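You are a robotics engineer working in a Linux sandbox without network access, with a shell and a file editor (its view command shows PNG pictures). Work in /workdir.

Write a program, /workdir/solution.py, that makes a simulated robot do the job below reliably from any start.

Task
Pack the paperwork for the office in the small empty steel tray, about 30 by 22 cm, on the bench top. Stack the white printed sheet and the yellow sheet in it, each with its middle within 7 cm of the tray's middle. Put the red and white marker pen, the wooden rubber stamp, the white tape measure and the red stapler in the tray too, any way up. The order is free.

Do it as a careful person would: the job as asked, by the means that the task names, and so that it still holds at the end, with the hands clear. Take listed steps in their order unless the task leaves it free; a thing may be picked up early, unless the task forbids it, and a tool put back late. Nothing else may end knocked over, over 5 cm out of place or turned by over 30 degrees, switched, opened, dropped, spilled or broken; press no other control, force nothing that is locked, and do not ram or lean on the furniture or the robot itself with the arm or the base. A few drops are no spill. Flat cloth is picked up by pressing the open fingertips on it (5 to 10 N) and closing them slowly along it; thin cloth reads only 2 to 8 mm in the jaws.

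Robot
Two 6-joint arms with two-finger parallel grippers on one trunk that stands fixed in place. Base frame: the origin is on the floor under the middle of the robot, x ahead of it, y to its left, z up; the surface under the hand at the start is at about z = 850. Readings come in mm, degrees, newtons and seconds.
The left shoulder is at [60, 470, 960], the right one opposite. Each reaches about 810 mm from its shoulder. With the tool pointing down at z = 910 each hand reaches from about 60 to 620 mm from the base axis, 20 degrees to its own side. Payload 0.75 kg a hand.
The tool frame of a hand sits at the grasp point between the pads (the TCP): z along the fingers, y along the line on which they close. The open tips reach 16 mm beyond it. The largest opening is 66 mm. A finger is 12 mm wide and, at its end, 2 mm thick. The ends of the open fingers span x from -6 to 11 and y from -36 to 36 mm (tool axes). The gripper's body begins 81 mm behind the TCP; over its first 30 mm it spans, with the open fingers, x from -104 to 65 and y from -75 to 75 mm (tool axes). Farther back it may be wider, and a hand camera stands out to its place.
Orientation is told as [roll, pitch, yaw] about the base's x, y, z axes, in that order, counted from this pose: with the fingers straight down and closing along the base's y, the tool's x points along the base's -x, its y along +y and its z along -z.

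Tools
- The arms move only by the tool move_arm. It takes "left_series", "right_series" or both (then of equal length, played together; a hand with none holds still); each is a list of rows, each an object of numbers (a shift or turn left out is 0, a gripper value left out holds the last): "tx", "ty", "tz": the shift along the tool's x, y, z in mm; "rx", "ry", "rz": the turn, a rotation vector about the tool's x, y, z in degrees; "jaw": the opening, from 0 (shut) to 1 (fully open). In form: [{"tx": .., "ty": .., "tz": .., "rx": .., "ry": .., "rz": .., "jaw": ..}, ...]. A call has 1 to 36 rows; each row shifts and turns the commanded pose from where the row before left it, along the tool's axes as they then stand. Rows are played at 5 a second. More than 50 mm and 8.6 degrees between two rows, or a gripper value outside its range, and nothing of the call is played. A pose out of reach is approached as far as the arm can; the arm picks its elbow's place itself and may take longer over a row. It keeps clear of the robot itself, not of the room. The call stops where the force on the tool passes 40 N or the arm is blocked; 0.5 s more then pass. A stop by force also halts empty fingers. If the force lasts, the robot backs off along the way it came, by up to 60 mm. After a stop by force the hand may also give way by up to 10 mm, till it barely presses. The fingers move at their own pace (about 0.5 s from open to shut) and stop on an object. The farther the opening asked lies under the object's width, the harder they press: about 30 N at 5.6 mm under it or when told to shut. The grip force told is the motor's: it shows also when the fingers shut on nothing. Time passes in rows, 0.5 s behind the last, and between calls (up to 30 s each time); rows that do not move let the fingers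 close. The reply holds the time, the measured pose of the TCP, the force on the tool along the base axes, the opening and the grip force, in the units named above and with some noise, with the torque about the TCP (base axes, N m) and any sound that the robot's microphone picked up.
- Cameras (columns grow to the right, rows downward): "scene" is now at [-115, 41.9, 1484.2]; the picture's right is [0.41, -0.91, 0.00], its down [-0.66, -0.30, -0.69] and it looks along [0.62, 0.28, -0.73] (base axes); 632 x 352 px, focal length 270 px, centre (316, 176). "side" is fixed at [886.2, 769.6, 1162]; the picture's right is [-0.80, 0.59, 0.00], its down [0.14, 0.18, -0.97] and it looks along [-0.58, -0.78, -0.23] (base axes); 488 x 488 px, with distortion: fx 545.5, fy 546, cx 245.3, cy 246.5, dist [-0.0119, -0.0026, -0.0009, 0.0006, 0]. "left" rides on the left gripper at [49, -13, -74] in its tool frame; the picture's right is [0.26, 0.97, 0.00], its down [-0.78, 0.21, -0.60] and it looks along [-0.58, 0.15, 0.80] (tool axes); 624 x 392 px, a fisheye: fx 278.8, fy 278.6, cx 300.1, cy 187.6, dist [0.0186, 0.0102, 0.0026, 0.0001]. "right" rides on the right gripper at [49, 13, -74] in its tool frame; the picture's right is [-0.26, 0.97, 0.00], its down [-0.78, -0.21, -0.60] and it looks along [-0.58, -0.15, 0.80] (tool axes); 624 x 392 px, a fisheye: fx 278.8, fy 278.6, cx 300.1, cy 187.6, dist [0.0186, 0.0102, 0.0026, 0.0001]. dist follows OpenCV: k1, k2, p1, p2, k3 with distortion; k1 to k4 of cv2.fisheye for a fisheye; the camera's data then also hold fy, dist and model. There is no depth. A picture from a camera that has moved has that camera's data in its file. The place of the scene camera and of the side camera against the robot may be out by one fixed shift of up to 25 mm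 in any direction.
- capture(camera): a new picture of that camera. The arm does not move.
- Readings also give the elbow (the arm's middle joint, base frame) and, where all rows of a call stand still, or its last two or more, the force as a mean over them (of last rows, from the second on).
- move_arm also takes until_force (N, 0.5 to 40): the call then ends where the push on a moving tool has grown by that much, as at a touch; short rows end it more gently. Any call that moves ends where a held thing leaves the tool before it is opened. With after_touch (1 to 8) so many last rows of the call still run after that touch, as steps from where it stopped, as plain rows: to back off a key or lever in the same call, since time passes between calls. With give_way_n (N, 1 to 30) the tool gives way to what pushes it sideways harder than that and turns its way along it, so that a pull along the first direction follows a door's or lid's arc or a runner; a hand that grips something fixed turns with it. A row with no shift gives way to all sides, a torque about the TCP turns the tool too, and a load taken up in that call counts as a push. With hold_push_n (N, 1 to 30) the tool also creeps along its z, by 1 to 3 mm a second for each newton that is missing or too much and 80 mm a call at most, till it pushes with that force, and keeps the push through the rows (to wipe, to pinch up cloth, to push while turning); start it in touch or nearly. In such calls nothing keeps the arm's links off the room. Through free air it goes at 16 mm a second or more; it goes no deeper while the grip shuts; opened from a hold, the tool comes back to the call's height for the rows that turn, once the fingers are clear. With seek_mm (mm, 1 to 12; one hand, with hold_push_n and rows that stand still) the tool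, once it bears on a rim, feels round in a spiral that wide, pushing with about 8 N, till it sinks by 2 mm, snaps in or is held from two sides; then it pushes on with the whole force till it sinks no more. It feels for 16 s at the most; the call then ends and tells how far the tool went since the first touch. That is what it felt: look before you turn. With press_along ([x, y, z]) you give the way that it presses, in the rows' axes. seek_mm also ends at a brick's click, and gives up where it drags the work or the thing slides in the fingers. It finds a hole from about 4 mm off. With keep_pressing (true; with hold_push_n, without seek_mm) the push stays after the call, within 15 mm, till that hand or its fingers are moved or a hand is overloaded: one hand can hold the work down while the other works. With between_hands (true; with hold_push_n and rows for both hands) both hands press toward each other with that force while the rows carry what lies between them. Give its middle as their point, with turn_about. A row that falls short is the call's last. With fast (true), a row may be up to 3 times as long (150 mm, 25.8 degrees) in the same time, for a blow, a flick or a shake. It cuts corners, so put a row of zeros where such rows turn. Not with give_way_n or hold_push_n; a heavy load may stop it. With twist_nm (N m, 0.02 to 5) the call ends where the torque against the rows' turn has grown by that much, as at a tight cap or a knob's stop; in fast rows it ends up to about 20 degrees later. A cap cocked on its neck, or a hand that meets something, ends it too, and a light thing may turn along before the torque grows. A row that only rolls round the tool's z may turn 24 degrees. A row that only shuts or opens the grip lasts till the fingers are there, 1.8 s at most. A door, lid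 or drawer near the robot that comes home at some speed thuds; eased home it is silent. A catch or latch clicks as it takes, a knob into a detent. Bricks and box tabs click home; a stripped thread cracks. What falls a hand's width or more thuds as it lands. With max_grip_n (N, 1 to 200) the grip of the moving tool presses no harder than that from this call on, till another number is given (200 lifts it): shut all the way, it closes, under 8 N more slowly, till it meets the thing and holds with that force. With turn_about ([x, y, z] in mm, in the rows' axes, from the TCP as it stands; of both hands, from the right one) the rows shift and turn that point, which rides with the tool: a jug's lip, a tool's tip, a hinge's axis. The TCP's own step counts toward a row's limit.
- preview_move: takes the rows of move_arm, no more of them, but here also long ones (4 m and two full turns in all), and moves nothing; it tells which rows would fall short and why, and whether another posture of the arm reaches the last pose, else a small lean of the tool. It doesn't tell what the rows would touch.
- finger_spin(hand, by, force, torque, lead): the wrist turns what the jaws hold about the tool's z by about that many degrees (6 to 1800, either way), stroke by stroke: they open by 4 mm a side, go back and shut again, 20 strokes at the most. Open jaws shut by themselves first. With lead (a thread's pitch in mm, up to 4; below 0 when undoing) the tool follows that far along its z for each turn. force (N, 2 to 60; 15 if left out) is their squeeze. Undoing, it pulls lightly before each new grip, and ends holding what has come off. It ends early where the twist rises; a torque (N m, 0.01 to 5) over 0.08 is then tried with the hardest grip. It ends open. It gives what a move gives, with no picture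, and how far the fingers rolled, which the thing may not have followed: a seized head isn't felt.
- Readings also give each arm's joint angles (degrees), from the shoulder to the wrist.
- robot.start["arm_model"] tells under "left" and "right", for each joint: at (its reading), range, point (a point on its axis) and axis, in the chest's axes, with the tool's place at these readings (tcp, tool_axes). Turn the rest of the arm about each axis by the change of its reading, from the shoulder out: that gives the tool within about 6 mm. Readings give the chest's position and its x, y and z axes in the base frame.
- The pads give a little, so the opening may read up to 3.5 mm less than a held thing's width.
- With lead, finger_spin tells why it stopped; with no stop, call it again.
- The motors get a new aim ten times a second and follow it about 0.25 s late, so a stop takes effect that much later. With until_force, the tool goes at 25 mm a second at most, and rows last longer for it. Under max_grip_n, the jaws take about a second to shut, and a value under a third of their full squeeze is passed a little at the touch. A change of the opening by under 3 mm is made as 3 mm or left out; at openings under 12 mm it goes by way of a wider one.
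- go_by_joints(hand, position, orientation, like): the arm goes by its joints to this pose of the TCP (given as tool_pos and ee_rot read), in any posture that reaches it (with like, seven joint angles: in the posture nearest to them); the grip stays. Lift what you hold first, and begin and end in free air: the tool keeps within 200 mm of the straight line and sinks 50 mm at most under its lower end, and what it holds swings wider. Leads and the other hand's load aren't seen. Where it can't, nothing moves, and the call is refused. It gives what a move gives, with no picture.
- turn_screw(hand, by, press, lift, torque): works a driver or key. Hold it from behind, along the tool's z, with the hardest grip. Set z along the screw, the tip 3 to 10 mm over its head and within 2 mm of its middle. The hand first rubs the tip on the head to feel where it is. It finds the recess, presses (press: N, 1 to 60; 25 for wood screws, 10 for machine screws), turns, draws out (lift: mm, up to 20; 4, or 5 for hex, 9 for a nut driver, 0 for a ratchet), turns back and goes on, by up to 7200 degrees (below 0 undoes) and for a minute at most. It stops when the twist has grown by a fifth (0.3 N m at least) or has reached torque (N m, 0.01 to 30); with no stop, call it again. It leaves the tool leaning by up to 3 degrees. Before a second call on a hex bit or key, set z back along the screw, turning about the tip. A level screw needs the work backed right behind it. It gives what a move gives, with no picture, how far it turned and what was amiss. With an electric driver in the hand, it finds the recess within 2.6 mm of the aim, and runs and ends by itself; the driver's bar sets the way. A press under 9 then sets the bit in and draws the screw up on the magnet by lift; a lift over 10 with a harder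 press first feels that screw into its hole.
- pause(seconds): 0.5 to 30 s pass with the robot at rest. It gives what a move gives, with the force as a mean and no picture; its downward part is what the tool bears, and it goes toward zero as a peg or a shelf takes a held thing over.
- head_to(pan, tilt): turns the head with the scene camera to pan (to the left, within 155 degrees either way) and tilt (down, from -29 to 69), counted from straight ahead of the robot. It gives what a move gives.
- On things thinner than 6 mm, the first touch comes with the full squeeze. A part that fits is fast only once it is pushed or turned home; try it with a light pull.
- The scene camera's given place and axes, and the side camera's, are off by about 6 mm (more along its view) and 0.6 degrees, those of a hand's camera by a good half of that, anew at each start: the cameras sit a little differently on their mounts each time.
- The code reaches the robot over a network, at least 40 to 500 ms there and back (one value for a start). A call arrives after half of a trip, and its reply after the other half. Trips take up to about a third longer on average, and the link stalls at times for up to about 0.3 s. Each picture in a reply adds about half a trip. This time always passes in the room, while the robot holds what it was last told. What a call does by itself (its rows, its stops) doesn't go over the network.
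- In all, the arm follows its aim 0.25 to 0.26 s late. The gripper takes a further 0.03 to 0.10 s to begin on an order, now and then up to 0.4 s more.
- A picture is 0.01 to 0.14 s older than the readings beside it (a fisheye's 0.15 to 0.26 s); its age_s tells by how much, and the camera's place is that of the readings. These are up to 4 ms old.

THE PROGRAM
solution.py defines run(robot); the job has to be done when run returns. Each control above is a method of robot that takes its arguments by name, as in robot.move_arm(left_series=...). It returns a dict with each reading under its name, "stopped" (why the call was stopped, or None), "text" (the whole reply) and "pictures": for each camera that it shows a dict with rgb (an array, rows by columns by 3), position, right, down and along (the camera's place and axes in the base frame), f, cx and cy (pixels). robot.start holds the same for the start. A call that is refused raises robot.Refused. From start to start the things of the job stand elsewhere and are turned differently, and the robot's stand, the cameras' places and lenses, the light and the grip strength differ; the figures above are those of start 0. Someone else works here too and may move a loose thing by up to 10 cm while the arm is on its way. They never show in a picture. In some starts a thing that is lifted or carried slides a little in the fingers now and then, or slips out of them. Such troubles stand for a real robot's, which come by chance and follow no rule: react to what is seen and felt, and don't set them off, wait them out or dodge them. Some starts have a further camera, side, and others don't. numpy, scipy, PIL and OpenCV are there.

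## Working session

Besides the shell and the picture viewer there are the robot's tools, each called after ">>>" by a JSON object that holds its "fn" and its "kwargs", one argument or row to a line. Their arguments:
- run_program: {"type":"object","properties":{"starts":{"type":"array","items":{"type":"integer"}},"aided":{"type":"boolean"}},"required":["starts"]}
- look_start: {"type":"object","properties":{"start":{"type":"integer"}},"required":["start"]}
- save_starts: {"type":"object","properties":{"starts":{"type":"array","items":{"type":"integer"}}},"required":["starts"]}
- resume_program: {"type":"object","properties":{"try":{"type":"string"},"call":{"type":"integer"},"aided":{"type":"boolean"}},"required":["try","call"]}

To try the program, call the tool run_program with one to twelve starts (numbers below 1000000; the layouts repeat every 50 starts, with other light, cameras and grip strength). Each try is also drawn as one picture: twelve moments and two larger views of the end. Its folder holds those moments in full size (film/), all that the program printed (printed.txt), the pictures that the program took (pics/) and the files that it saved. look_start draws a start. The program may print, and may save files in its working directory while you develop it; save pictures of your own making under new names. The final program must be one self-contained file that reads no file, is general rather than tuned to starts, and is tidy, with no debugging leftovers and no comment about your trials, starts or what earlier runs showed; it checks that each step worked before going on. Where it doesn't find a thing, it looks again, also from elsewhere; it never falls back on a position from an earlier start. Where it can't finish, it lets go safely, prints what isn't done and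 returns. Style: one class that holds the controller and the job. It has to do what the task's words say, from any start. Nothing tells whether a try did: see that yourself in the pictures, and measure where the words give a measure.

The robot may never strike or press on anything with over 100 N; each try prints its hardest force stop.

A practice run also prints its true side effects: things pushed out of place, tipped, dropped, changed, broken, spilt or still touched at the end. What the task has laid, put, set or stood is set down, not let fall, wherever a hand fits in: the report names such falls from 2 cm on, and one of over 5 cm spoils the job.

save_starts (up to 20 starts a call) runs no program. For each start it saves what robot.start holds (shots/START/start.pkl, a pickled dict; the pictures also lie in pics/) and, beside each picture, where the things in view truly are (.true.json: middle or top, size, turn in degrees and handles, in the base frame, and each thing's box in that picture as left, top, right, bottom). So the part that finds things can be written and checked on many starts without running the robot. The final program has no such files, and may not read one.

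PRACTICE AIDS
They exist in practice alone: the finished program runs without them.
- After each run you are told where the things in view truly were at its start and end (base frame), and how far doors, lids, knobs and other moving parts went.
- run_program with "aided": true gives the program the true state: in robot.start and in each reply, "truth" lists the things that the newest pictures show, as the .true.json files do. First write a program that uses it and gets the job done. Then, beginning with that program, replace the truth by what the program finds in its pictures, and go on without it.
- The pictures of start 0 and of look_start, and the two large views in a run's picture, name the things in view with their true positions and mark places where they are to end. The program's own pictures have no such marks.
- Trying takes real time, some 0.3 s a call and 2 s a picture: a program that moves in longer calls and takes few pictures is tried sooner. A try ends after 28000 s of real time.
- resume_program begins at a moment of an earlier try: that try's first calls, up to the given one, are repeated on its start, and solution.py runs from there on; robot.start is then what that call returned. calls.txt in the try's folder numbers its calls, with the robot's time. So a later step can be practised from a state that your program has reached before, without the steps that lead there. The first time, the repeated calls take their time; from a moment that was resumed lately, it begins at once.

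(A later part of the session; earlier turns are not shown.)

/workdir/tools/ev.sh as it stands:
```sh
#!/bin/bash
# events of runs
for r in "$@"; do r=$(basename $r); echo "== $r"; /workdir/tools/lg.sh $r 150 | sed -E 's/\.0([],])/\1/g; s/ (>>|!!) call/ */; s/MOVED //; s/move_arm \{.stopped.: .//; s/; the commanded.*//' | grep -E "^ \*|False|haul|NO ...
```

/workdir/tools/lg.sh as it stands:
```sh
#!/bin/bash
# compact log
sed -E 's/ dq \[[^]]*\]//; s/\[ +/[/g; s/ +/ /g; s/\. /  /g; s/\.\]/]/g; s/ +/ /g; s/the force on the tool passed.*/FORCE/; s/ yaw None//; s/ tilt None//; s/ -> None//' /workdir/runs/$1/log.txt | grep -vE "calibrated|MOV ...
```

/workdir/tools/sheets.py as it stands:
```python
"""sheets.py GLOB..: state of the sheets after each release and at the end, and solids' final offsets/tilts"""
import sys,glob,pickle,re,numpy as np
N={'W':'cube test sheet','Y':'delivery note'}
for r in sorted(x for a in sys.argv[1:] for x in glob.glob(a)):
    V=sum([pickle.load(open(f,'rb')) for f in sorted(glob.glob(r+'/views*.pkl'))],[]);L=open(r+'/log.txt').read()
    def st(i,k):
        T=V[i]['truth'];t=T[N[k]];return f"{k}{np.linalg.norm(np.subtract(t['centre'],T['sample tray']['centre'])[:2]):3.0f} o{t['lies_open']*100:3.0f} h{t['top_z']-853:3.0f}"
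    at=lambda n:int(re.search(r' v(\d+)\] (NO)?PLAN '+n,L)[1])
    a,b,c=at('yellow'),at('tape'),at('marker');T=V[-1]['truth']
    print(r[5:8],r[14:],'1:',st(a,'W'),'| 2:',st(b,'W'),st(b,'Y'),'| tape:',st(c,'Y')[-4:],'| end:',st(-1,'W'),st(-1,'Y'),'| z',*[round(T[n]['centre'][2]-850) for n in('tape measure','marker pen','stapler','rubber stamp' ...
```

>>> {"fn": "run_program", "kwargs": {
  "starts": [117,119,120,121,122,123],
  "aided": true
}}

```text
start 117: the program ran to its end; ended at 493 s after 204 calls; force stops 0; side effects: none; picture: runs/045_start117/film.png
truly, at the start (base frame, mm): cube test sheet middle [360.0, -190.0, 850.0], its own corners [[443.0, -92.0, 850.0], [295.0, -79.0, 850.0], [277.0, -288.0, 850.0], [425.0, -301.0, 850.0]], 100% lying open; sample tray middle [344.0, 51.0, 872.0], turned -178.0 degrees; delivery note middle [360.0, 290.0, 850.0], its own corners [[421.0, 403.0, 850.0], [274.0, 385.0, 850.0], [299.0, 177.0, 850.0], [446.0, 195.0, 850.0]], 100% lying open; marker pen middle [516.0, -422.0, 859.0], turned -135.0 degrees; rubber stamp middle [327.0, -364.0, 889.0], turned 151.0 degrees; stapler middle [670.0, -168.0, 866.0], turned -2.0 degrees; tape measure middle [518.0, 243.0, 883.0], turned 180.0 degrees; stapler arm middle [671.0, -168.0, 891.0], turned to -0.0 degrees (shut 0.0, open 9.0); rebound hammer plunger middle [650.0, 167.0, 875.0], slid to -0.0 (shut 0.0, open 60.0); mould oil pot middle [680.0, 30.0, 872.0], turned -90.0 degrees
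truly, at the end (base frame, mm): cube test sheet middle [320.0, 35.0, 855.0], its own corners [[213.0, 103.0, 854.0], [222.0, -45.0, 854.0], [425.0, -35.0, 854.0], [419.0, 113.0, 854.0]], 100% lying open; sample tray middle [344.0, 51.0, 872.0], turned -178.0 degrees; delivery note middle [329.0, 49.0, 859.0], its own corners [[436.0, -7.0, 854.0], [408.0, 138.0, 855.0], [225.0, 108.0, 854.0], [247.0, -38.0, 854.0]], 92% lying open; marker pen middle [248.0, 66.0, 862.0], turned -79.0 degrees; rubber stamp middle [234.0, -12.0, 893.0], turned -80.0 degrees; stapler middle [388.0, 11.0, 875.0], turned 3.0 degrees; tape measure middle [409.0, 80.0, 888.0], turned 152.0 degrees; duster middle [365.0, 715.0, 863.0], its own corners [[427.0, 787.0, 852.0], [437.0, 712.0, 856.0], [282.0, 673.0, 851.0], [316.0, 768.0, 851.0]], 36% lying open; probe thermometer middle [290.0, -770.0, 860.0], turned -90.0 degrees; mould of fresh concrete middle [590.0, -650.0, 906.0], turned -90.0 degrees; bench scale tare button middle [694.0, -510.0, 914.0], slid to -0.0 (shut 0.0, open 2.0); cover meter middle [400.0, -831.0, 893.0], turned -90.0 degrees; rebound hammer middle [650.0, 320.0, 877.0], turned -90.0 degrees; mould of fresh concrete middle [590.0, -820.0, 906.0], turned -90.0 degrees
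truly, parts that move: stapler arm turns from 0 (shut) to 9 (open) degrees: -0 at the start, -0 to -0 on the way, -0 at the end; rebound hammer plunger slides from 0 (shut) to 60 (open) mm: -0 at the start, -0 to -0 on the way, -0 at the end; ultrasonic pulse tester sliding probe slides from 0 (shut) to 46 (open) mm: 0 at the start, 0 to 0 on the way, 0 at the end; bench scale tare button slides from 0 (shut) to 2 (open) mm: -0 at the start, -0 to -0 on the way, -0 at the end; ultrasonic pulse tester pulse button slides from 0 (shut) to 4 (open) mm: -0 at the start, -0 to -0 on the way, -0 at the end; reference stone chest basalt drawer slides from 0 (shut) to 270 (open) mm: 0 at the start, 0 to 0 on the way, 0 at the end; reference stone chest sandstone drawer slides from 0 (shut) to 270 (open) mm: 0 at the start, 0 to 0 on the way, 0 at the end; ultrasonic pulse tester power switch turns from 0 (shut) to 60 (open) degrees: 0 at the start, 0 to 0 on the way, 0 at the end
Everything is in the tray.

start 119: the program ran to its end; ended at 434 s after 198 calls; force stops 1, the hardest at 40 N; side effects: none; picture: runs/045_start119/film.png
truly, at the start (base frame, mm): cube test sheet middle [360.0, -40.0, 850.0], its own corners [[443.0, 58.0, 850.0], [295.0, 71.0, 850.0], [277.0, -138.0, 850.0], [425.0, -151.0, 850.0]], 100% lying open; sample tray middle [390.0, 200.0, 872.0], turned 0.0 degrees; delivery note middle [360.0, 440.0, 850.0], its own corners [[421.0, 553.0, 850.0], [274.0, 535.0, 850.0], [299.0, 327.0, 850.0], [446.0, 345.0, 850.0]], 100% lying open; marker pen middle [501.0, -268.0, 859.0], turned 18.0 degrees; rubber stamp middle [332.0, -346.0, 889.0], turned 116.0 degrees; stapler middle [641.0, 0.0, 866.0], turned -173.0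 degrees; tape measure middle [588.0, 269.0, 883.0], turned 64.0 degrees; stapler arm middle [640.0, 0.0, 891.0], turned to -0.0 degrees (shut 0.0, open 9.0)
truly, at the end (base frame, mm): cube test sheet middle [397.0, 207.0, 855.0], its own corners [[306.0, 293.0, 854.0], [289.0, 146.0, 854.0], [485.0, 120.0, 854.0], [507.0, 266.0, 854.0]], 98% lying open; sample tray middle [390.0, 200.0, 872.0], turned 0.0 degrees; delivery note middle [390.0, 201.0, 861.0], its own corners [[487.0, 136.0, 854.0], [477.0, 284.0, 855.0], [282.0, 254.0, 855.0], [314.0, 111.0, 863.0]], 90% lying open; marker pen middle [290.0, 167.0, 863.0], turned 90.0 degrees; rubber stamp middle [486.0, 126.0, 894.0], turned 158.0 degrees; stapler middle [373.0, 228.0, 876.0], turned -133.0 degrees; tape measure middle [462.0, 229.0, 888.0], turned 44.0 degrees; probe thermometer middle [290.0, -620.0, 860.0], turned -90.0 degrees; cover meter middle [400.0, -681.0, 893.0], turned -90.0 degrees; mould of fresh concrete middle [590.0, -500.0, 906.0], turned -90.0 degrees; mould of fresh concrete middle [590.0, -670.0, 906.0], turned -90.0 degrees; stapler arm middle [370.0, 227.0, 901.0], turned to -0.0 degrees (shut 0.0, open 9.0); rebound hammer middle [650.0, 470.0, 877.0], turned -90.0 degrees; concrete cube middle [350.0, -850.0, 900.0], turned -90.0 degrees; bench scale tare button middle [694.0, -360.0, 914.0], slid to -0.0 (shut 0.0, open 2.0); rebound hammer plunger middle [650.0, 317.0, 875.0], slid to -0.0 (shut 0.0, open 60.0)
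truly, parts that move: stapler arm turns from 0 (shut) to 9 (open) degrees: -0 at the start, -0 to -0 on the way, -0 at the end; rebound hammer plunger slides from 0 (shut) to 60 (open) mm: -0 at the start, -0 to -0 on the way, -0 at the end; bench scale tare button slides from 0 (shut) to 2 (open) mm: -0 at the start, -0 to -0 on the way, -0 at the end; ultrasonic pulse tester sliding probe slides from 0 (shut) to 46 (open) mm: 0 at the start, 0 to 0 on the way, 0 at the end; ultrasonic pulse tester power switch turns from 0 (shut) to 60 (open) degrees: 0 at the start, 0 to 0 on the way, 0 at the end; ultrasonic pulse tester pulse button slides from 0 (shut) to 4 (open) mm: -0 at the start, -0 to -0 on the way, -0 at the end; cube height gauge jaw slides from 0 (shut) to 80 (open) mm: 0.3 at the start, 0.3 to 0.3 on the way, 0.3 at the end; tag printer print button slides from 0 (shut) to 4 (open) mm: -0 at the start, -0 to -0 on the way, -0 at the end
Everything is in the tray.

start 120: the program ran to its end; ended at 442 s after 192 calls; force stops 1, the hardest at 40 N; side effects: none; picture: runs/045_start120/film.png
truly, at the start (base frame, mm): cube test sheet middle [360.0, -90.0, 850.0], its own corners [[443.0, 8.0, 850.0], [295.0, 21.0, 850.0], [277.0, -188.0, 850.0], [425.0, -201.0, 850.0]], 100% lying open; sample tray middle [390.0, 150.0, 872.0], turned 0.0 degrees; delivery note middle [360.0, 390.0, 850.0], its own corners [[421.0, 503.0, 850.0], [274.0, 485.0, 850.0], [299.0, 277.0, 850.0], [446.0, 295.0, 850.0]], 100% lying open; marker pen middle [437.0, -290.0, 859.0], turned 16.0 degrees; rubber stamp middle [330.0, -278.0, 889.0], turned -102.0 degrees; stapler middle [522.0, -74.0, 866.0], turned -111.0 degrees; tape measure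 middle [580.0, 322.0, 883.0], turned 96.0 degrees; stapler arm middle [521.0, -75.0, 891.0], turned to -0.0 degrees (shut 0.0, open 9.0); rebound hammer plunger middle [650.0, 267.0, 875.0], slid to -0.0 (shut 0.0, open 60.0); mould oil pot middle [680.0, 130.0, 872.0], turned -90.0 degrees; rebound hammer middle [650.0, 420.0, 877.0], turned -90.0 degrees
truly, at the end (base frame, mm): cube test sheet middle [392.0, 161.0, 857.0], its own corners [[490.0, 95.0, 854.0], [479.0, 243.0, 854.0], [291.0, 224.0, 862.0], [308.0, 77.0, 854.0]], 91% lying open; sample tray middle [390.0, 150.0, 872.0], turned 0.0 degrees; delivery note middle [392.0, 151.0, 860.0], its own corners [[486.0, 81.0, 854.0], [483.0, 229.0, 855.0], [294.0, 216.0, 862.0], [310.0, 69.0, 854.0]], 90% lying open; marker pen middle [290.0, 136.0, 863.0], turned -76.0 degrees; rubber stamp middle [488.0, 99.0, 893.0], turned -96.0 degrees; stapler middle [350.0, 139.0, 871.0], turned -91.0 degrees; tape measure middle [460.0, 177.0, 888.0], turned 73.0 degrees; probe thermometer middle [290.0, -670.0, 860.0], turned -90.0 degrees; mould of fresh concrete middle [590.0, -550.0, 906.0], turned -90.0 degrees; cover meter middle [400.0, -731.0, 893.0], turned -90.0 degrees; mould of fresh concrete middle [590.0, -720.0, 906.0], turned -90.0 degrees; duster middle [365.0, 815.0, 863.0], its own corners [[427.0, 887.0, 852.0], [437.0, 812.0, 856.0], [282.0, 773.0, 851.0], [316.0, 868.0, 851.0]], 36% lying open; rebound hammer middle [650.0, 420.0, 877.0], turned -90.0 degrees; bench scale tare button middle [694.0, -410.0, 914.0], slid to -0.0 (shut 0.0, open 2.0); stapler arm middle [350.0, 137.0, 896.0], turned to -0.0 degrees (shut 0.0, open 9.0); concrete cube middle [350.0, -900.0, 900.0], turned -90.0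 degrees
truly, parts that move: stapler arm turns from 0 (shut) to 9 (open) degrees: -0 at the start, -0 to -0 on the way, -0 at the end; rebound hammer plunger slides from 0 (shut) to 60 (open) mm: -0 at the start, -0 to -0 on the way, -0 at the end; ultrasonic pulse tester sliding probe slides from 0 (shut) to 46 (open) mm: 0 at the start, 0 to 0 on the way, 0 at the end; ultrasonic pulse tester pulse button slides from 0 (shut) to 4 (open) mm: -0 at the start, -0 to -0 on the way, -0 at the end; bench scale tare button slides from 0 (shut) to 2 (open) mm: -0 at the start, -0 to -0 on the way, -0 at the end; ultrasonic pulse tester power switch turns from 0 (shut) to 60 (open) degrees: 0 at the start, 0 to 0 on the way, 0 at the end; cube height gauge jaw slides from 0 (shut) to 80 (open) mm: 0.3 at the start, 0.3 to 0.3 on the way, 0.3 at the end; tag printer lid turns from 0 (shut) to 85 (open) degrees: -0 at the start, -0 to -0 on the way, -0 at the end
Everything is in the tray.

start 121: the program ran to its end; ended at 438 s after 190 calls; force stops 0; side effects: none; picture: runs/045_start121/film.png
truly, at the start (base frame, mm): cube test sheet middle [410.0, -40.0, 850.0], its own corners [[493.0, 58.0, 850.0], [345.0, 71.0, 850.0], [327.0, -138.0, 850.0], [475.0, -151.0, 850.0]], 100% lying open; sample tray middle [443.0, 192.0, 872.0], turned -1.0 degrees; delivery note middle [410.0, 440.0, 850.0], its own corners [[471.0, 553.0, 850.0], [324.0, 535.0, 850.0], [349.0, 327.0, 850.0], [496.0, 345.0, 850.0]], 100% lying open; marker pen middle [418.0, -287.0, 859.0], turned -22.0 degrees; rubber stamp middle [318.0, -204.0, 889.0], turned 110.0 degrees; stapler middle [625.0, -99.0, 866.0], turned 1.0 degrees; tape measure middle [637.0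, 187.0, 883.0], turned 84.0 degrees; stapler arm middle [626.0, -99.0, 891.0], turned to -0.0 degrees (shut 0.0, open 9.0)
truly, at the end (base frame, mm): cube test sheet middle [446.0, 192.0, 856.0], its own corners [[373.0, 289.0, 854.0], [335.0, 146.0, 854.0], [514.0, 93.0, 854.0], [560.0, 234.0, 855.0]], 94% lying open; sample tray middle [443.0, 192.0, 872.0], turned -1.0 degrees; delivery note middle [445.0, 190.0, 861.0], its own corners [[543.0, 126.0, 854.0], [526.0, 273.0, 854.0], [348.0, 254.0, 855.0], [362.0, 106.0, 854.0]], 88% lying open; marker pen middle [345.0, 166.0, 863.0], turned -91.0 degrees; rubber stamp middle [547.0, 136.0, 893.0], turned -179.0 degrees; stapler middle [400.0, 178.0, 871.0], turned 74.0 degrees; tape measure middle [515.0, 220.0, 888.0], turned 90.0 degrees; probe thermometer middle [340.0, -620.0, 860.0], turned -90.0 degrees; cover meter middle [450.0, -681.0, 893.0], turned -90.0 degrees; mould of fresh concrete middle [640.0, -500.0, 906.0], turned -90.0 degrees; mould of fresh concrete middle [640.0, -670.0, 906.0], turned -90.0 degrees; stapler arm middle [400.0, 179.0, 896.0], turned to -0.0 degrees (shut 0.0, open 9.0); concrete cube middle [400.0, -850.0, 900.0], turned -90.0 degrees; rebound hammer middle [700.0, 470.0, 877.0], turned -90.0 degrees; duster middle [415.0, 865.0, 863.0], its own corners [[477.0, 937.0, 852.0], [488.0, 862.0, 856.0], [332.0, 823.0, 851.0], [366.0, 918.0, 851.0]], 36% lying open
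truly, parts that move: stapler arm turns from 0 (shut) to 9 (open) degrees: -0 at the start, -0 to -0 on the way, -0 at the end; rebound hammer plunger slides from 0 (shut) to 60 (open) mm: -0 at the start, -0 to -0 on the way, -0 at the end; ultrasonic pulse tester sliding probe slides from 0 (shut) to 46 (open) mm: 0 at the start, 0 to 0 on the way, 0 at the end; ultrasonic pulse tester power switch turns from 0 (shut) to 60 (open) degrees: 0 at the start, 0 to 0 on the way, 0 at the end; ultrasonic pulse tester pulse button slides from 0 (shut) to 4 (open) mm: -0 at the start, -0 to -0 on the way, -0 at the end; cube height gauge jaw slides from 0 (shut) to 80 (open) mm: 0.3 at the start, 0.3 to 0.3 on the way, 0.3 at the end; bench scale tare button slides from 0 (shut) to 2 (open) mm: -0 at the start, -0 to -0 on the way, -0 at the end; tag printer print button slides from 0 (shut) to 4 (open) mm: -0 at the start, -0 to -0 on the way, -0 at the end
Everything is in the tray.

start 122: the program ran to its end; ended at 398 s after 192 calls; force stops 2, the hardest at 40 N; side effects: none; picture: runs/045_start122/film.png
truly, at the start (base frame, mm): cube test sheet middle [360.0, -90.0, 850.0], its own corners [[443.0, 8.0, 850.0], [295.0, 21.0, 850.0], [277.0, -188.0, 850.0], [425.0, -201.0, 850.0]], 100% lying open; sample tray middle [426.0, 140.0, 872.0], turned -177.0 degrees; delivery note middle [360.0, 390.0, 850.0], its own corners [[421.0, 503.0, 850.0], [274.0, 485.0, 850.0], [299.0, 277.0, 850.0], [446.0, 295.0, 850.0]], 100% lying open; marker pen middle [527.0, -319.0, 859.0], turned 160.0 degrees; rubber stamp middle [255.0, -293.0, 889.0], turned 75.0 degrees; stapler middle [526.0, -188.0, 866.0], turned 125.0 degrees; tape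 measure middle [707.0, 266.0, 883.0], turned 90.0 degrees; stapler arm middle [525.0, -187.0, 891.0], turned to -0.0 degrees (shut 0.0, open 9.0)
truly, at the end (base frame, mm): cube test sheet middle [398.0, 150.0, 856.0], its own corners [[498.0, 76.0, 854.0], [498.0, 224.0, 854.0], [299.0, 225.0, 854.0], [296.0, 77.0, 854.0]], 96% lying open; sample tray middle [426.0, 140.0, 872.0], turned -177.0 degrees; delivery note middle [412.0, 143.0, 858.0], its own corners [[512.0, 76.0, 854.0], [502.0, 223.0, 855.0], [313.0, 211.0, 855.0], [320.0, 63.0, 854.0]], 93% lying open; marker pen middle [349.0, 102.0, 869.0], turned -114.0 degrees; rubber stamp middle [311.0, 176.0, 894.0], turned 104.0 degrees; stapler middle [402.0, 113.0, 873.0], turned -132.0 degrees; tape measure middle [495.0, 176.0, 888.0], turned 106.0 degrees; probe thermometer middle [290.0, -670.0, 860.0], turned -90.0 degrees; mould of fresh concrete middle [590.0, -550.0, 906.0], turned -90.0 degrees; cover meter middle [400.0, -731.0, 893.0], turned -90.0 degrees; rebound hammer middle [650.0, 420.0, 877.0], turned -90.0 degrees; duster middle [365.0, 815.0, 863.0], its own corners [[426.0, 887.0, 852.0], [437.0, 812.0, 856.0], [282.0, 773.0, 851.0], [316.0, 868.0, 851.0]], 36% lying open; mould of fresh concrete middle [590.0, -720.0, 906.0], turned -90.0 degrees; bench scale tare button middle [694.0, -410.0, 914.0], slid to -0.0 (shut 0.0, open 2.0); rebound hammer plunger middle [650.0, 268.0, 875.0], slid to -0.0 (shut 0.0, open 60.0); concrete cube middle [350.0, -900.0, 900.0], turned -90.0 degrees
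truly, parts that move: stapler arm turns from 0 (shut) to 9 (open) degrees: -0 at the start, -0 to -0 on the way, -0 at the end; rebound hammer plunger slides from 0 (shut) to 60 (open) mm: -0 at the start, -0 to -0 on the way, -0 at the end; bench scale tare button slides from 0 (shut) to 2 (open) mm: -0 at the start, -0 to -0 on the way, -0 at the end; ultrasonic pulse tester sliding probe slides from 0 (shut) to 46 (open) mm: 0 at the start, 0 to 0 on the way, 0 at the end; ultrasonic pulse tester power switch turns from 0 (shut) to 60 (open) degrees: 0 at the start, 0 to 0 on the way, 0 at the end; ultrasonic pulse tester pulse button slides from 0 (shut) to 4 (open) mm: -0 at the start, -0 to -0 on the way, -0 at the end; cube height gauge jaw slides from 0 (shut) to 80 (open) mm: 0.3 at the start, 0.3 to 0.3 on the way, 0.3 at the end; tag printer lid turns from 0 (shut) to 85 (open) degrees: -0 at the start, -0 to -0 on the way, -0 at the end
Everything is in the tray.

start 123: the program ran to its end; ended at 390 s after 206 calls; force stops 3, the hardest at 40 N; side effects: none; picture: runs/045_start123/film.png
truly, at the start (base frame, mm): cube test sheet middle [410.0, -40.0, 850.0], its own corners [[493.0, 58.0, 850.0], [345.0, 71.0, 850.0], [327.0, -138.0, 850.0], [475.0, -151.0, 850.0]], 100% lying open; sample tray middle [440.0, 200.0, 872.0], turned 0.0 degrees; delivery note middle [410.0, 440.0, 850.0], its own corners [[471.0, 553.0, 850.0], [324.0, 535.0, 850.0], [349.0, 327.0, 850.0], [496.0, 345.0, 850.0]], 100% lying open; marker pen middle [533.0, -318.0, 859.0], turned 171.0 degrees; rubber stamp middle [356.0, -308.0, 889.0], turned -13.0 degrees; stapler middle [547.0, -2.0, 866.0], turned -111.0 degrees; tape measure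 middle [596.0, 422.0, 883.0], turned 131.0 degrees; stapler arm middle [547.0, -3.0, 891.0], turned to -0.0 degrees (shut 0.0, open 9.0)
truly, at the end (base frame, mm): cube test sheet middle [446.0, 205.0, 855.0], its own corners [[370.0, 299.0, 854.0], [338.0, 154.0, 854.0], [518.0, 109.0, 854.0], [557.0, 252.0, 855.0]], 93% lying open; sample tray middle [440.0, 200.0, 872.0], turned 0.0 degrees; delivery note middle [442.0, 201.0, 861.0], its own corners [[535.0, 129.0, 857.0], [530.0, 277.0, 854.0], [353.0, 274.0, 855.0], [353.0, 126.0, 854.0]], 87% lying open; marker pen middle [357.0, 230.0, 863.0], turned -120.0 degrees; rubber stamp middle [340.0, 146.0, 893.0], turned 56.0 degrees; stapler middle [402.0, 199.0, 871.0], turned -105.0 degrees; tape measure middle [509.0, 226.0, 888.0], turned 104.0 degrees; probe thermometer middle [340.0, -620.0, 860.0], turned -90.0 degrees; cover meter middle [450.0, -681.0, 893.0], turned -90.0 degrees; mould of fresh concrete middle [640.0, -500.0, 906.0], turned -90.0 degrees; stapler arm middle [402.0, 198.0, 896.0], turned to -0.0 degrees (shut 0.0, open 9.0); mould of fresh concrete middle [640.0, -670.0, 906.0], turned -90.0 degrees; concrete cube middle [400.0, -850.0, 900.0], turned -90.0 degrees; rebound hammer middle [700.0, 470.0, 877.0], turned -90.0 degrees; duster middle [415.0, 865.0, 863.0], its own corners [[477.0, 937.0, 852.0], [488.0, 862.0, 856.0], [332.0, 823.0, 851.0], [366.0, 918.0, 851.0]], 36% lying open
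truly, parts that move: stapler arm turns from 0 (shut) to 9 (open) degrees: -0 at the start, -0 to 0.1 on the way, -0 at the end; rebound hammer plunger slides from 0 (shut) to 60 (open) mm: -0 at the start, -0 to -0 on the way, -0 at the end; ultrasonic pulse tester power switch turns from 0 (shut) to 60 (open) degrees: 0 at the start, 0 to 0 on the way, 0 at the end; ultrasonic pulse tester sliding probe slides from 0 (shut) to 46 (open) mm: 0 at the start, 0 to 0 on the way, 0 at the end; ultrasonic pulse tester pulse button slides from 0 (shut) to 4 (open) mm: -0 at the start, -0 to -0 on the way, -0 at the end; cube height gauge jaw slides from 0 (shut) to 80 (open) mm: 0.3 at the start, 0.3 to 0.3 on the way, 0.3 at the end; bench scale tare button slides from 0 (shut) to 2 (open) mm: -0 at the start, -0 to -0 on the way, -0 at the end; tag printer lid turns from 0 (shut) to 85 (open) degrees: -0 at the start, -0 to -0 on the way, -0 at the end
Everything is in the tray.
```

```bash
cd /workdir; python3 tools/sheets.py 'runs/045*' ; python3 tools/drag.py 'runs/045*' | grep -v '\.\.\.' | awk '!s[$0]++' | cut -c1-130; N=12 tools/ev.sh runs/045* | cut -c1-170
```

```text
045 117 1: W 15 o 90 h 21 | 2: W 19 o 93 h 17 Y  5 o 90 h 34 | tape: h 33 | end: W 29 o100 h 10 Y 15 o 92 h 37 | z 38 12 25 43
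045 119 1: W  1 o 93 h 19 | 2: W 14 o 94 h 17 Y  5 o 90 h 36 | tape: h 41 | end: W 10 o 98 h 12 Y  1 o 90 h 47 | z 38 13 26 44
045 120 1: W  6 o 86 h 38 | 2: W  9 o 91 h 29 Y  4 o 91 h 42 | tape: h 46 | end: W 11 o 91 h 27 Y  2 o 90 h 34 | z 38 13 21 43
045 121 1: W  3 o 91 h 25 | 2: W  5 o 93 h 21 Y  1 o 90 h 37 | tape: h 37 | end: W  3 o 94 h 18 Y  3 o 88 h 42 | z 38 13 21 43
045 122 1: W  7 o 81 h 53 | 2: W 16 o 88 h 23 Y  5 o 90 h 38 | tape: h 39 | end: W 30 o 96 h 19 Y 14 o 93 h 21 | z 38 19 23 44
045 123 1: W  3 o 93 h 18 | 2: W  8 o 93 h 17 Y  1 o 90 h 36 | tape: h 40 | end: W  8 o 93 h 16 Y  2 o 87 h 40 | z 38 13 21 43
tape 6 >5: 1 >10: 0 >20: 0
   045 122 tape    l [-40 16 20]  at [70. 27.] dz  1.4 e  1.1 F [ 3. -3.  4.] W [-5.  1.] Y [-6.  0.]
   045 121 tape    l [-20 16 0]   at [68. 26.] dz -0.5 e  5.3 F [-14.   6.   6.] W [ 0. -4.] Y [ 1. -3.]
   045 120 tape    l [0 0 0]      at [68. 21.] dz  0.6 e  0.9 F [ 4. -3.  4.] W [-1.  1.] Y [-1.  2.]
   045 119 tape    l [15 0 0]     at [66. 16.] dz  3.0 e -0.5 F [ 4. -3.  4.] W [-2.  0.] Y [0. 1.]
   045 123 tape    l [0 0 0]      at [65. 28.] dz -0.5 e -0.2 F [ 3. -1.  4.] W [-1.  0.] Y [1. 0.]
marker 7 >5: 1 >10: 0 >20: 0
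   045 117 marker  r [0 0 0]      at [-77.   8.] dz -0.3 e -1.7 F [ 9. 19. 10.] W [-7. -4.] Y [-7. -2.]
   045 122 marker  r [-20 0 0]    at [-72. -35.] dz  0.7 e -0.0 F [3. 7. 6.] W [ 0. -2.] Y [ 1. -1.]
   045 119 marker  r [-30 0 0]    at [-100.  -52.] dz -3.6 e -5.3 F [ -8. -18.   1.] W [0. 0.] Y [0. 0.]
   045 120 marker  r [30 0 0]     at [-99. -23.] dz  3.4 e  0.2 F [3. 6. 6.] W [0. 0.] Y [0. 0.]
   045 121 marker  r [40 0 0]     at [-98. -29.] dz  4.5 e  2.8 F [4. 6. 6.] W [0. 0.] Y [0. 0.]
   045 123 marker  r [-5 0 0]     at [ -74. -180.] dz  5.9 e  4.0 F [3. 7. 6.] W [0. 0.] Y [0. 0.]
   045 123 marker  l [0 0 0]      at [-88.  32.] dz  3.3 e  0.7 F [ 2. -1.  6.] W [0. 0.] Y [0. 0.]
stapler 6 >5: 2 >10: 0 >20: 0
   045 122 stapler r [-30 0 0]    at [-18. -34.] dz  1.4 e  4.2 F [ 8. 15.  8.] W [-8.  5.] Y [-4.  4.]
   045 117 stapler r [-35 0 0]    at [ 60. -37.] dz  7.5 e  0.2 F [3. 4. 5.] W [-6.  4.] Y [-3.  2.]
   045 119 stapler r [-60 0 0]    at [-37.   1.] dz  9.9 e  1.4 F [1. 3. 3.] W [-3. -1.] Y [-3. -4.]
   045 123 stapler r [50 0 0]     at [-50. -17.] dz 20.8 e 17.7 F [13. 22. 12.] W [0. 1.] Y [0. 2.]
   045 120 stapler r [30 0 0]     at [-41. -30.] dz  5.8 e  1.9 F [3. 5. 5.] W [0. 1.] Y [-1.  0.]
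stamp 6 >5: 0 >10: 0 >20: 0
   045 117 stamp   r [0 0 0]      at [-95. -59.] dz  0.8 e -0.5 F [1. 4. 5.] W [0. 0.] Y [0. 0.]
   045 119 stamp   r [-50 0 0]    at [ 98. -79.] dz  1.2 e -0.1 F [ 9. 13.  4.] W [0. 0.] Y [0. 0.]
   045 120 stamp   r [-45 0 0]    at [ 98. -64.] dz  2.5 e -0.4 F [6. 6. 5.] W [0. 0.] Y [0. 0.]
   045 121 stamp   l [-50 0 0]    at [ 96. -55.] dz -2.3 e -1.3 F [0. 0. 4.] W [0. 0.] Y [0. 0.]
   045 122 stamp   r [-40 0 0]    at [-99.  29.] dz -0.1 e -2.9 F [12. 34.  0.] W [0. 0.] Y [0. 0.]
== 045_start117
[83 196s v31] spot white sheet True [350 39] yaw 35 att 0 score 0.00 | truth d [10 2] z 857.0 open 0.9 top 874.0
 * 94 stopped in row 5 (left hand): the held thing left the tool
[108 258s v34] spot yellow sheet True [345 33] yaw 26 att 0 score 0.00 | truth d [6 -16] z 863.0 open 0.9 top 887.0
 * 156 stopped in row 9 (right hand): the held thing left the tool
[156 375s v44] lifted False right at [655.8 -185 978.6] err [0 0 0] [0 0 0] F [-13.8, -8.2, -5.1] w 0.0 24.4
[156 375s v44] delivered False right at [655.8 -185 978.6] err [0 0 0] [0 0 0] F [-13.8, -8.2, -5.1] w 0.0 24.4
[167 401s v47] spot stapler True [656 -176] yaw 352 att 0 score 0.83 | truth d [1 -6] z 866.0 yaw -7.0 tilt 0
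 * 180 marker pen [254, 59, 862] -> [248, 66, 862] yaw -73.0 -> -79.0 tilt 58
== 045_start119
[84 180s v31] spot white sheet True [393 204] yaw 5 att 0 score 0.00 | truth d [2 3] z 856.0 open 0.93 top 872.0
[104 228s v34] spot yellow sheet True [407 191] yaw 22 att 0 score 0.00 | truth d [14 -13] z 865.0 open 0.9 top 889.0
[159 335s v46] check tray False [396 198] yaw 181 att 0 score 0.29 | truth d [6 -2] z 872.0 yaw 0.0 tilt 0 shift [4.5 1.5] [6 2]
[160 335s v47] confirm stapler False [378 226] yaw 229 att 0 score 0.67 | truth d [5 -3] z 876.0 yaw -133.0 tilt 5 shift [0 1.5] [22 24]
[169 360s v50] spot stapler True [374 223] yaw 227 att 0 score 0.78 | truth d [1 -6] z 876.0 yaw -133.0 tilt 5
[188 405s v54] confirm stamp False [500 131] yaw 174 att 0 score 0.61 | truth d [14 5] z 894.0 yaw 158.0 tilt 1 shift [10.5 6 ] [10 4]
 * 189 stopped in row 4 (right hand): FORCE
[196 425s v57] spot stamp True [488 121] yaw 155 att 0 score 0.82 | truth d [2 -5] z 894.0 yaw 158.0 tilt 1
== 045_start120
[85 198s v31] spot white sheet True [397 144] yaw 19 att 0 score 0.00 | truth d [4 -11] z 864.0 open 0.86 top 891.0
[105 250s v34] spot yellow sheet True [404 138] yaw 11 att 0 score 0.00 | truth d [10 -11] z 868.0 open 0.91 top 895.0
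 * 163 stopped in row 4 (right hand): FORCE
[181 408s v50] confirm stamp False [494 102] yaw 82 att 0 score 0.65 | truth d [6 3] z 893.0 yaw -96.0 tilt 1 shift [3 15] [2 14]
[190 432s v53] spot stamp True [491 94] yaw 84 att 0 score 0.81 | truth d [3 -5] z 893.0 yaw -96.0 tilt 1
== 045_start121
[84 191s v31] spot white sheet True [441 199] yaw 173 att 0 score 0.00 | truth d [-4 5] z 857.0 open 0.91 top 878.0
[104 248s v34] spot yellow sheet True [448 188] yaw 11 att 0 score 0.00 | truth d [4 -5] z 866.0 open 0.9 top 890.0
 * 111 tape measure [637, 187, 883] -> [644, 186, 884] yaw 84.0 -> 83.0 tilt 1
[182 413s v50] confirm stamp False [559 142] yaw 173 att 0 score 0.49 | truth d [12 6] z 893.0 yaw -179.0 tilt 1 shift [16.5 7.5] [22 8]
[188 428s v53] spot stamp True [548 137] yaw 358 att 0 score 0.81 | truth d [1 1] z 893.0 yaw -179.0 tilt 1
== 045_start122
[85 174s v31] spot white sheet True [411 144] yaw 44 att 0 score 0.00 | truth d [-9 0] z 872.0 open 0.81 top 906.0
[105 223s v34] spot yellow sheet True [435 130] yaw 17 att 0 score 0.00 | truth d [14 -10] z 870.0 open 0.9 top 891.0
 * 112 tape measure [707, 266, 883] -> [714, 268, 886] yaw 90.0 -> 107.0 tilt 9
[142 293s v42] confirm marker False [338 112] yaw 246 att 0 score 0.44 | truth d [4 1] z 863.0 yaw -115.0 tilt 54 shift [-6 7.5] [-8 8]
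 * 143 stopped in row 3 (right hand): FORCE
[150 313s v45] spot marker True [335 107] yaw 245 att 0 score 0.59 | truth d [1 -4] z 863.0 yaw -115.0 tilt 54
 * 165 marker pen [329, 112, 864] -> [348, 103, 869] yaw -110.0 -> -113.0 tilt 73
 * 191 stopped in row 5 (right hand): FORCE
== 045_start123
[84 161s v31] spot white sheet True [438 215] yaw 1 att 0 score 0.00 | truth d [-3 12] z 856.0 open 0.93 top 871.0
[104 204s v34] spot yellow sheet True [440 193] yaw 11 att 0 score 0.00 | truth d [-1 -6] z 864.0 open 0.9 top 889.0
[122 233s v38] PLAN marker right [-5 0 0] 0.03 False [366 17] 54 3s
 * 179 stopped in row 1 (right hand): FORCE
 * 202 stopped in row 3 (right hand): FORCE
 * 203 stopped in row 4 (right hand): FORCE
```

```bash
cd /workdir && tools/lg.sh 045_start123 170 | grep -A9 "PLAN stapler" | head -12; tools/lg.sh 045_start117 170 | grep -A22 "PLAN stapler" | head -22;  tools/lg.sh 045_start122 170 | grep -A12 "PLAN tape" | head -14
```

```text
[161 304s v45] PLAN stapler right [50 0 0] 2.78 True [394 187] 5 4s
[166 318s v46] confirm stapler True [543 -7] yaw 250 att 0 score 0.79 | truth d [-4 -5] z 866.0 yaw -111.0 tilt 0 shift [0 -3] [0 -2]
[168 321s v46] down True right at [539.3 -17.6 891.8] err [-0.1 -0.8 0.1] [0 0.1 -0.1] F [4.6, 3.0, 4.7] w 62.9 0.0
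[171 324s v47] held True right at [538.5 -19 888.6] err [-0.9 -2.2 -3.1] [-0.3 0.2 -0.2] F [-4.7, -3.7, 3.9] w 34.8 31.9
[172 327s v47] lifted True right at [540.4 -16.2 976.1] err [0 0 0] [0 0 0] F [-1.2, -0.8, -12.6] w 34.8 32.8
[176 335s v48] down True right at [392.4 181.9 916.4] err [1.1 5 17.7] [2.1 -0.4 -0.2] F [13.1, 21.9, 12.1] w 34.8 32.8
 !! call 179 move_arm {'stopped': 'stopped in row 1 (right hand): FORCE
[180 340s v49] confirm stapler True [396 193] yaw 257 att 0 score 0.74 | truth d [-6 -6] z 871.0 yaw -105.0 tilt 1 shift [1.5 6 ] [4 10]
[180 340s v49] PLAN stamp right [-35 0 0] 1.36 True [338 145] 73 4s
[186 355s v50] confirm stamp True [354 -309] yaw 170 att 0 score 0.82 | truth d [-2 -1] z 889.0 yaw -13.0 tilt 0 shift [1.5 0 ] [2 0]
[145 345s v42] PLAN stapler right [40 0 0] 1.78 True [390 9] -355 3s
[150 362s v43] confirm stapler True [672 -173] yaw 358 att 0 score 0.82 | truth d [2 -5] z 866.0 yaw -2.0 tilt 0 shift [0 0] [0 0]
[152 366s v43] down True right at [671.7 -173.3 892.5] err [-0.2 -0.3 -0.1] [0.2 -0.1 0 ] F [15.7, 9.8, 0.7] w 65.6 0.1
[155 371s v44] held True right at [671.9 -173.2 892.2] err [0 -0.2 -0.4] [0.3 -0.2 -0 ] F [23.8, 16.0, 0.7] w 35.0 30.2
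 !! call 156 move_arm {'stopped': 'stopped in row 9 (right hand): the held thing left the tool; the commanded pose is now the measured one'}
[156 375s v44] lifted False right at [655.8 -185 978.6] err [0 0 0] [0 0 0] F [-13.8, -8.2, -5.1] w 0.0 24.4
[156 375s v44] delivered False right at [655.8 -185 978.6] err [0 0 0] [0 0 0] F [-13.8, -8.2, -5.1] w 0.0 24.4
[167 401s v47] spot stapler True [656 -176] yaw 352 att 0 score 0.83 | truth d [1 -6] z 866.0 yaw -7.0 tilt 0
[167 401s v47] PLAN stapler right [-35 0 0] 1.75 True [390 9] -349 4s
[171 416s v48] confirm stapler True [654 -172] yaw 352 att 0 score 0.77 | truth d [-0 -2] z 866.0 yaw -7.0 tilt 0 shift [-1.5 4.5] [0 4]
[173 420s v48] down True right at [657.6 -172.1 891.7] err [-1.1 0 -4.2] [-0.2 0.5 0.2] F [-18.5, -11.0, 1.0] w 62.9 0.0
[175 424s v48] held True right at [657.6 -172.6 888.6] err [-1.1 -0.5 -7.3] [-0.4 0.8 -0.2] F [-28.6, -19.6, 0.6] w 32.3 30.7
[176 427s v48] lifted True right at [642.2 -185.4 967.2] err [0 0 0] [0 0 0] F [0.7, -0.4, -12.2] w 32.3 30.6
 >> call 180 MOVED marker pen [254.0, 59.0, 862.0] -> [248.0, 66.0, 862.0] yaw -73.0 -> -79.0 tilt 58
[180 437s v49] down True right at [392.5 10.1 903.1] err [-1.3 1.2 0.2] [0.1 0.2 0.5] F [2.6, 4.2, 5.1] w 32.3 30.8
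[184 443s v50] confirm stapler True [391 7] yaw 5 att 0 score 0.75 | truth d [3 -4] z 875.0 yaw 3.0 tilt 4 shift [1.5 -1.5] [0 0]
[184 443s v50] PLAN stamp right [0 0 0] 0.0 True [236 -12] 131 3s
[188 454s v51] confirm stamp True [328 -367] yaw 153 att 0 score 0.86 | truth d [0 -3] z 889.0 yaw 151.0 tilt 0 shift [1.5 0 ] [2 0]
[190 459s v51] down True right at [330.8 -366.8 913.7] err [0.9 -0.3 -1.3] [0.1 -0 0.4] F [1.8, 1.5, 7.2] w 60.9 0.0
[193 462s v52] held True right at [330.8 -366.8 913.7] err [0.9 -0.3 -1.3] [0.1 -0 0.4] F [-0.9, 1.1, 4.9] w 29.2 30.8
[194 466s v52] lifted True right at [328.3 -366.3 1004.2] err [0 0 0] [0 0 0] F [0.3, 0.4, -9.8] w 29.2 30.6
[198 479s v53] down True right at [234.1 -9.9 921.5] err [-0.3 0.3 -0.5] [-0.2 -0.1 0.1] F [1.3, 4.0, 4.9] w 29.2 30.7
[105 223s v34] PLAN tape measure left [-40 16 20] 9.72 True [496 167] 3 3s
[109 232s v35] confirm tape measure True [712 258] yaw 90 att 0 score 0.65 | truth d [6 -8] z 883.0 yaw 90.0 tilt 1 shift [1.5 -1.5] [2 -2]
[111 236s v35] down True left at [710.5 259.8 908.7] err [0.1 0.6 -0.5] [0.1 -0.1 -0.1] F [-32.5, 6.0, -0.8] w 66.1 0.0
 >> call 112 MOVED tape measure [707.0, 266.0, 883.0] -> [714.0, 268.0, 886.0] yaw 90.0 -> 107.0 tilt 9
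[114 240s v36] held True left at [711.1 260.2 908.9] err [0.7 0.9 -0.3] [-0.1 -0.3 -0.1] F [-24.9, 3.8, 0.4] w 32.9 32.2
[115 242s v36] lifted True left at [683.8 253.6 976.8] err [0 0 0] [0 0 0] F [-1.5, 0.2, -12.8] w 32.9 32.0
[119 250s v37] down True left at [490.9 167.1 917.3] err [-1.5 -0.4 1.1] [0.2 0.1 0.2] F [2.9, -3.0, 4.4] w 32.9 31.9
[123 255s v38] confirm tape measure True [500 167] yaw 102 att 0 score 0.71 | truth d [7 -7] z 888.0 yaw 108.0 tilt 1 shift [4.5 0 ] [4 0]
[123 255s v38] PLAN marker right [-20 0 0] 0.44 True [344 104] 83 3s
[128 268s v39] confirm marker True [526 -324] yaw 160 att 0 score 0.78 | truth d [-1 -6] z 859.0 yaw 160.0 tilt 0 shift [0 1.5] [-2 2]
[130 271s v39] down True right at [526 -324.2 870.6] err [-0.6 0.5 -0.2] [-0.2 0.3 0.1] F [3.0, 0.5, 6.3] w 46.9 0.1
[133 275s v40] held True right at [527.1 -323.7 870.1] err [0.5 1 -0.7] [-0.1 0 0.3] F [8.6, 4.6, 8.3] w 15.4 32.6
[134 278s v40] lifted True right at [525.5 -326.2 970 ] err [0 0 0] [0 0 0] F [-0.6, -0.4, -9.2] w 15.4 33.2
```

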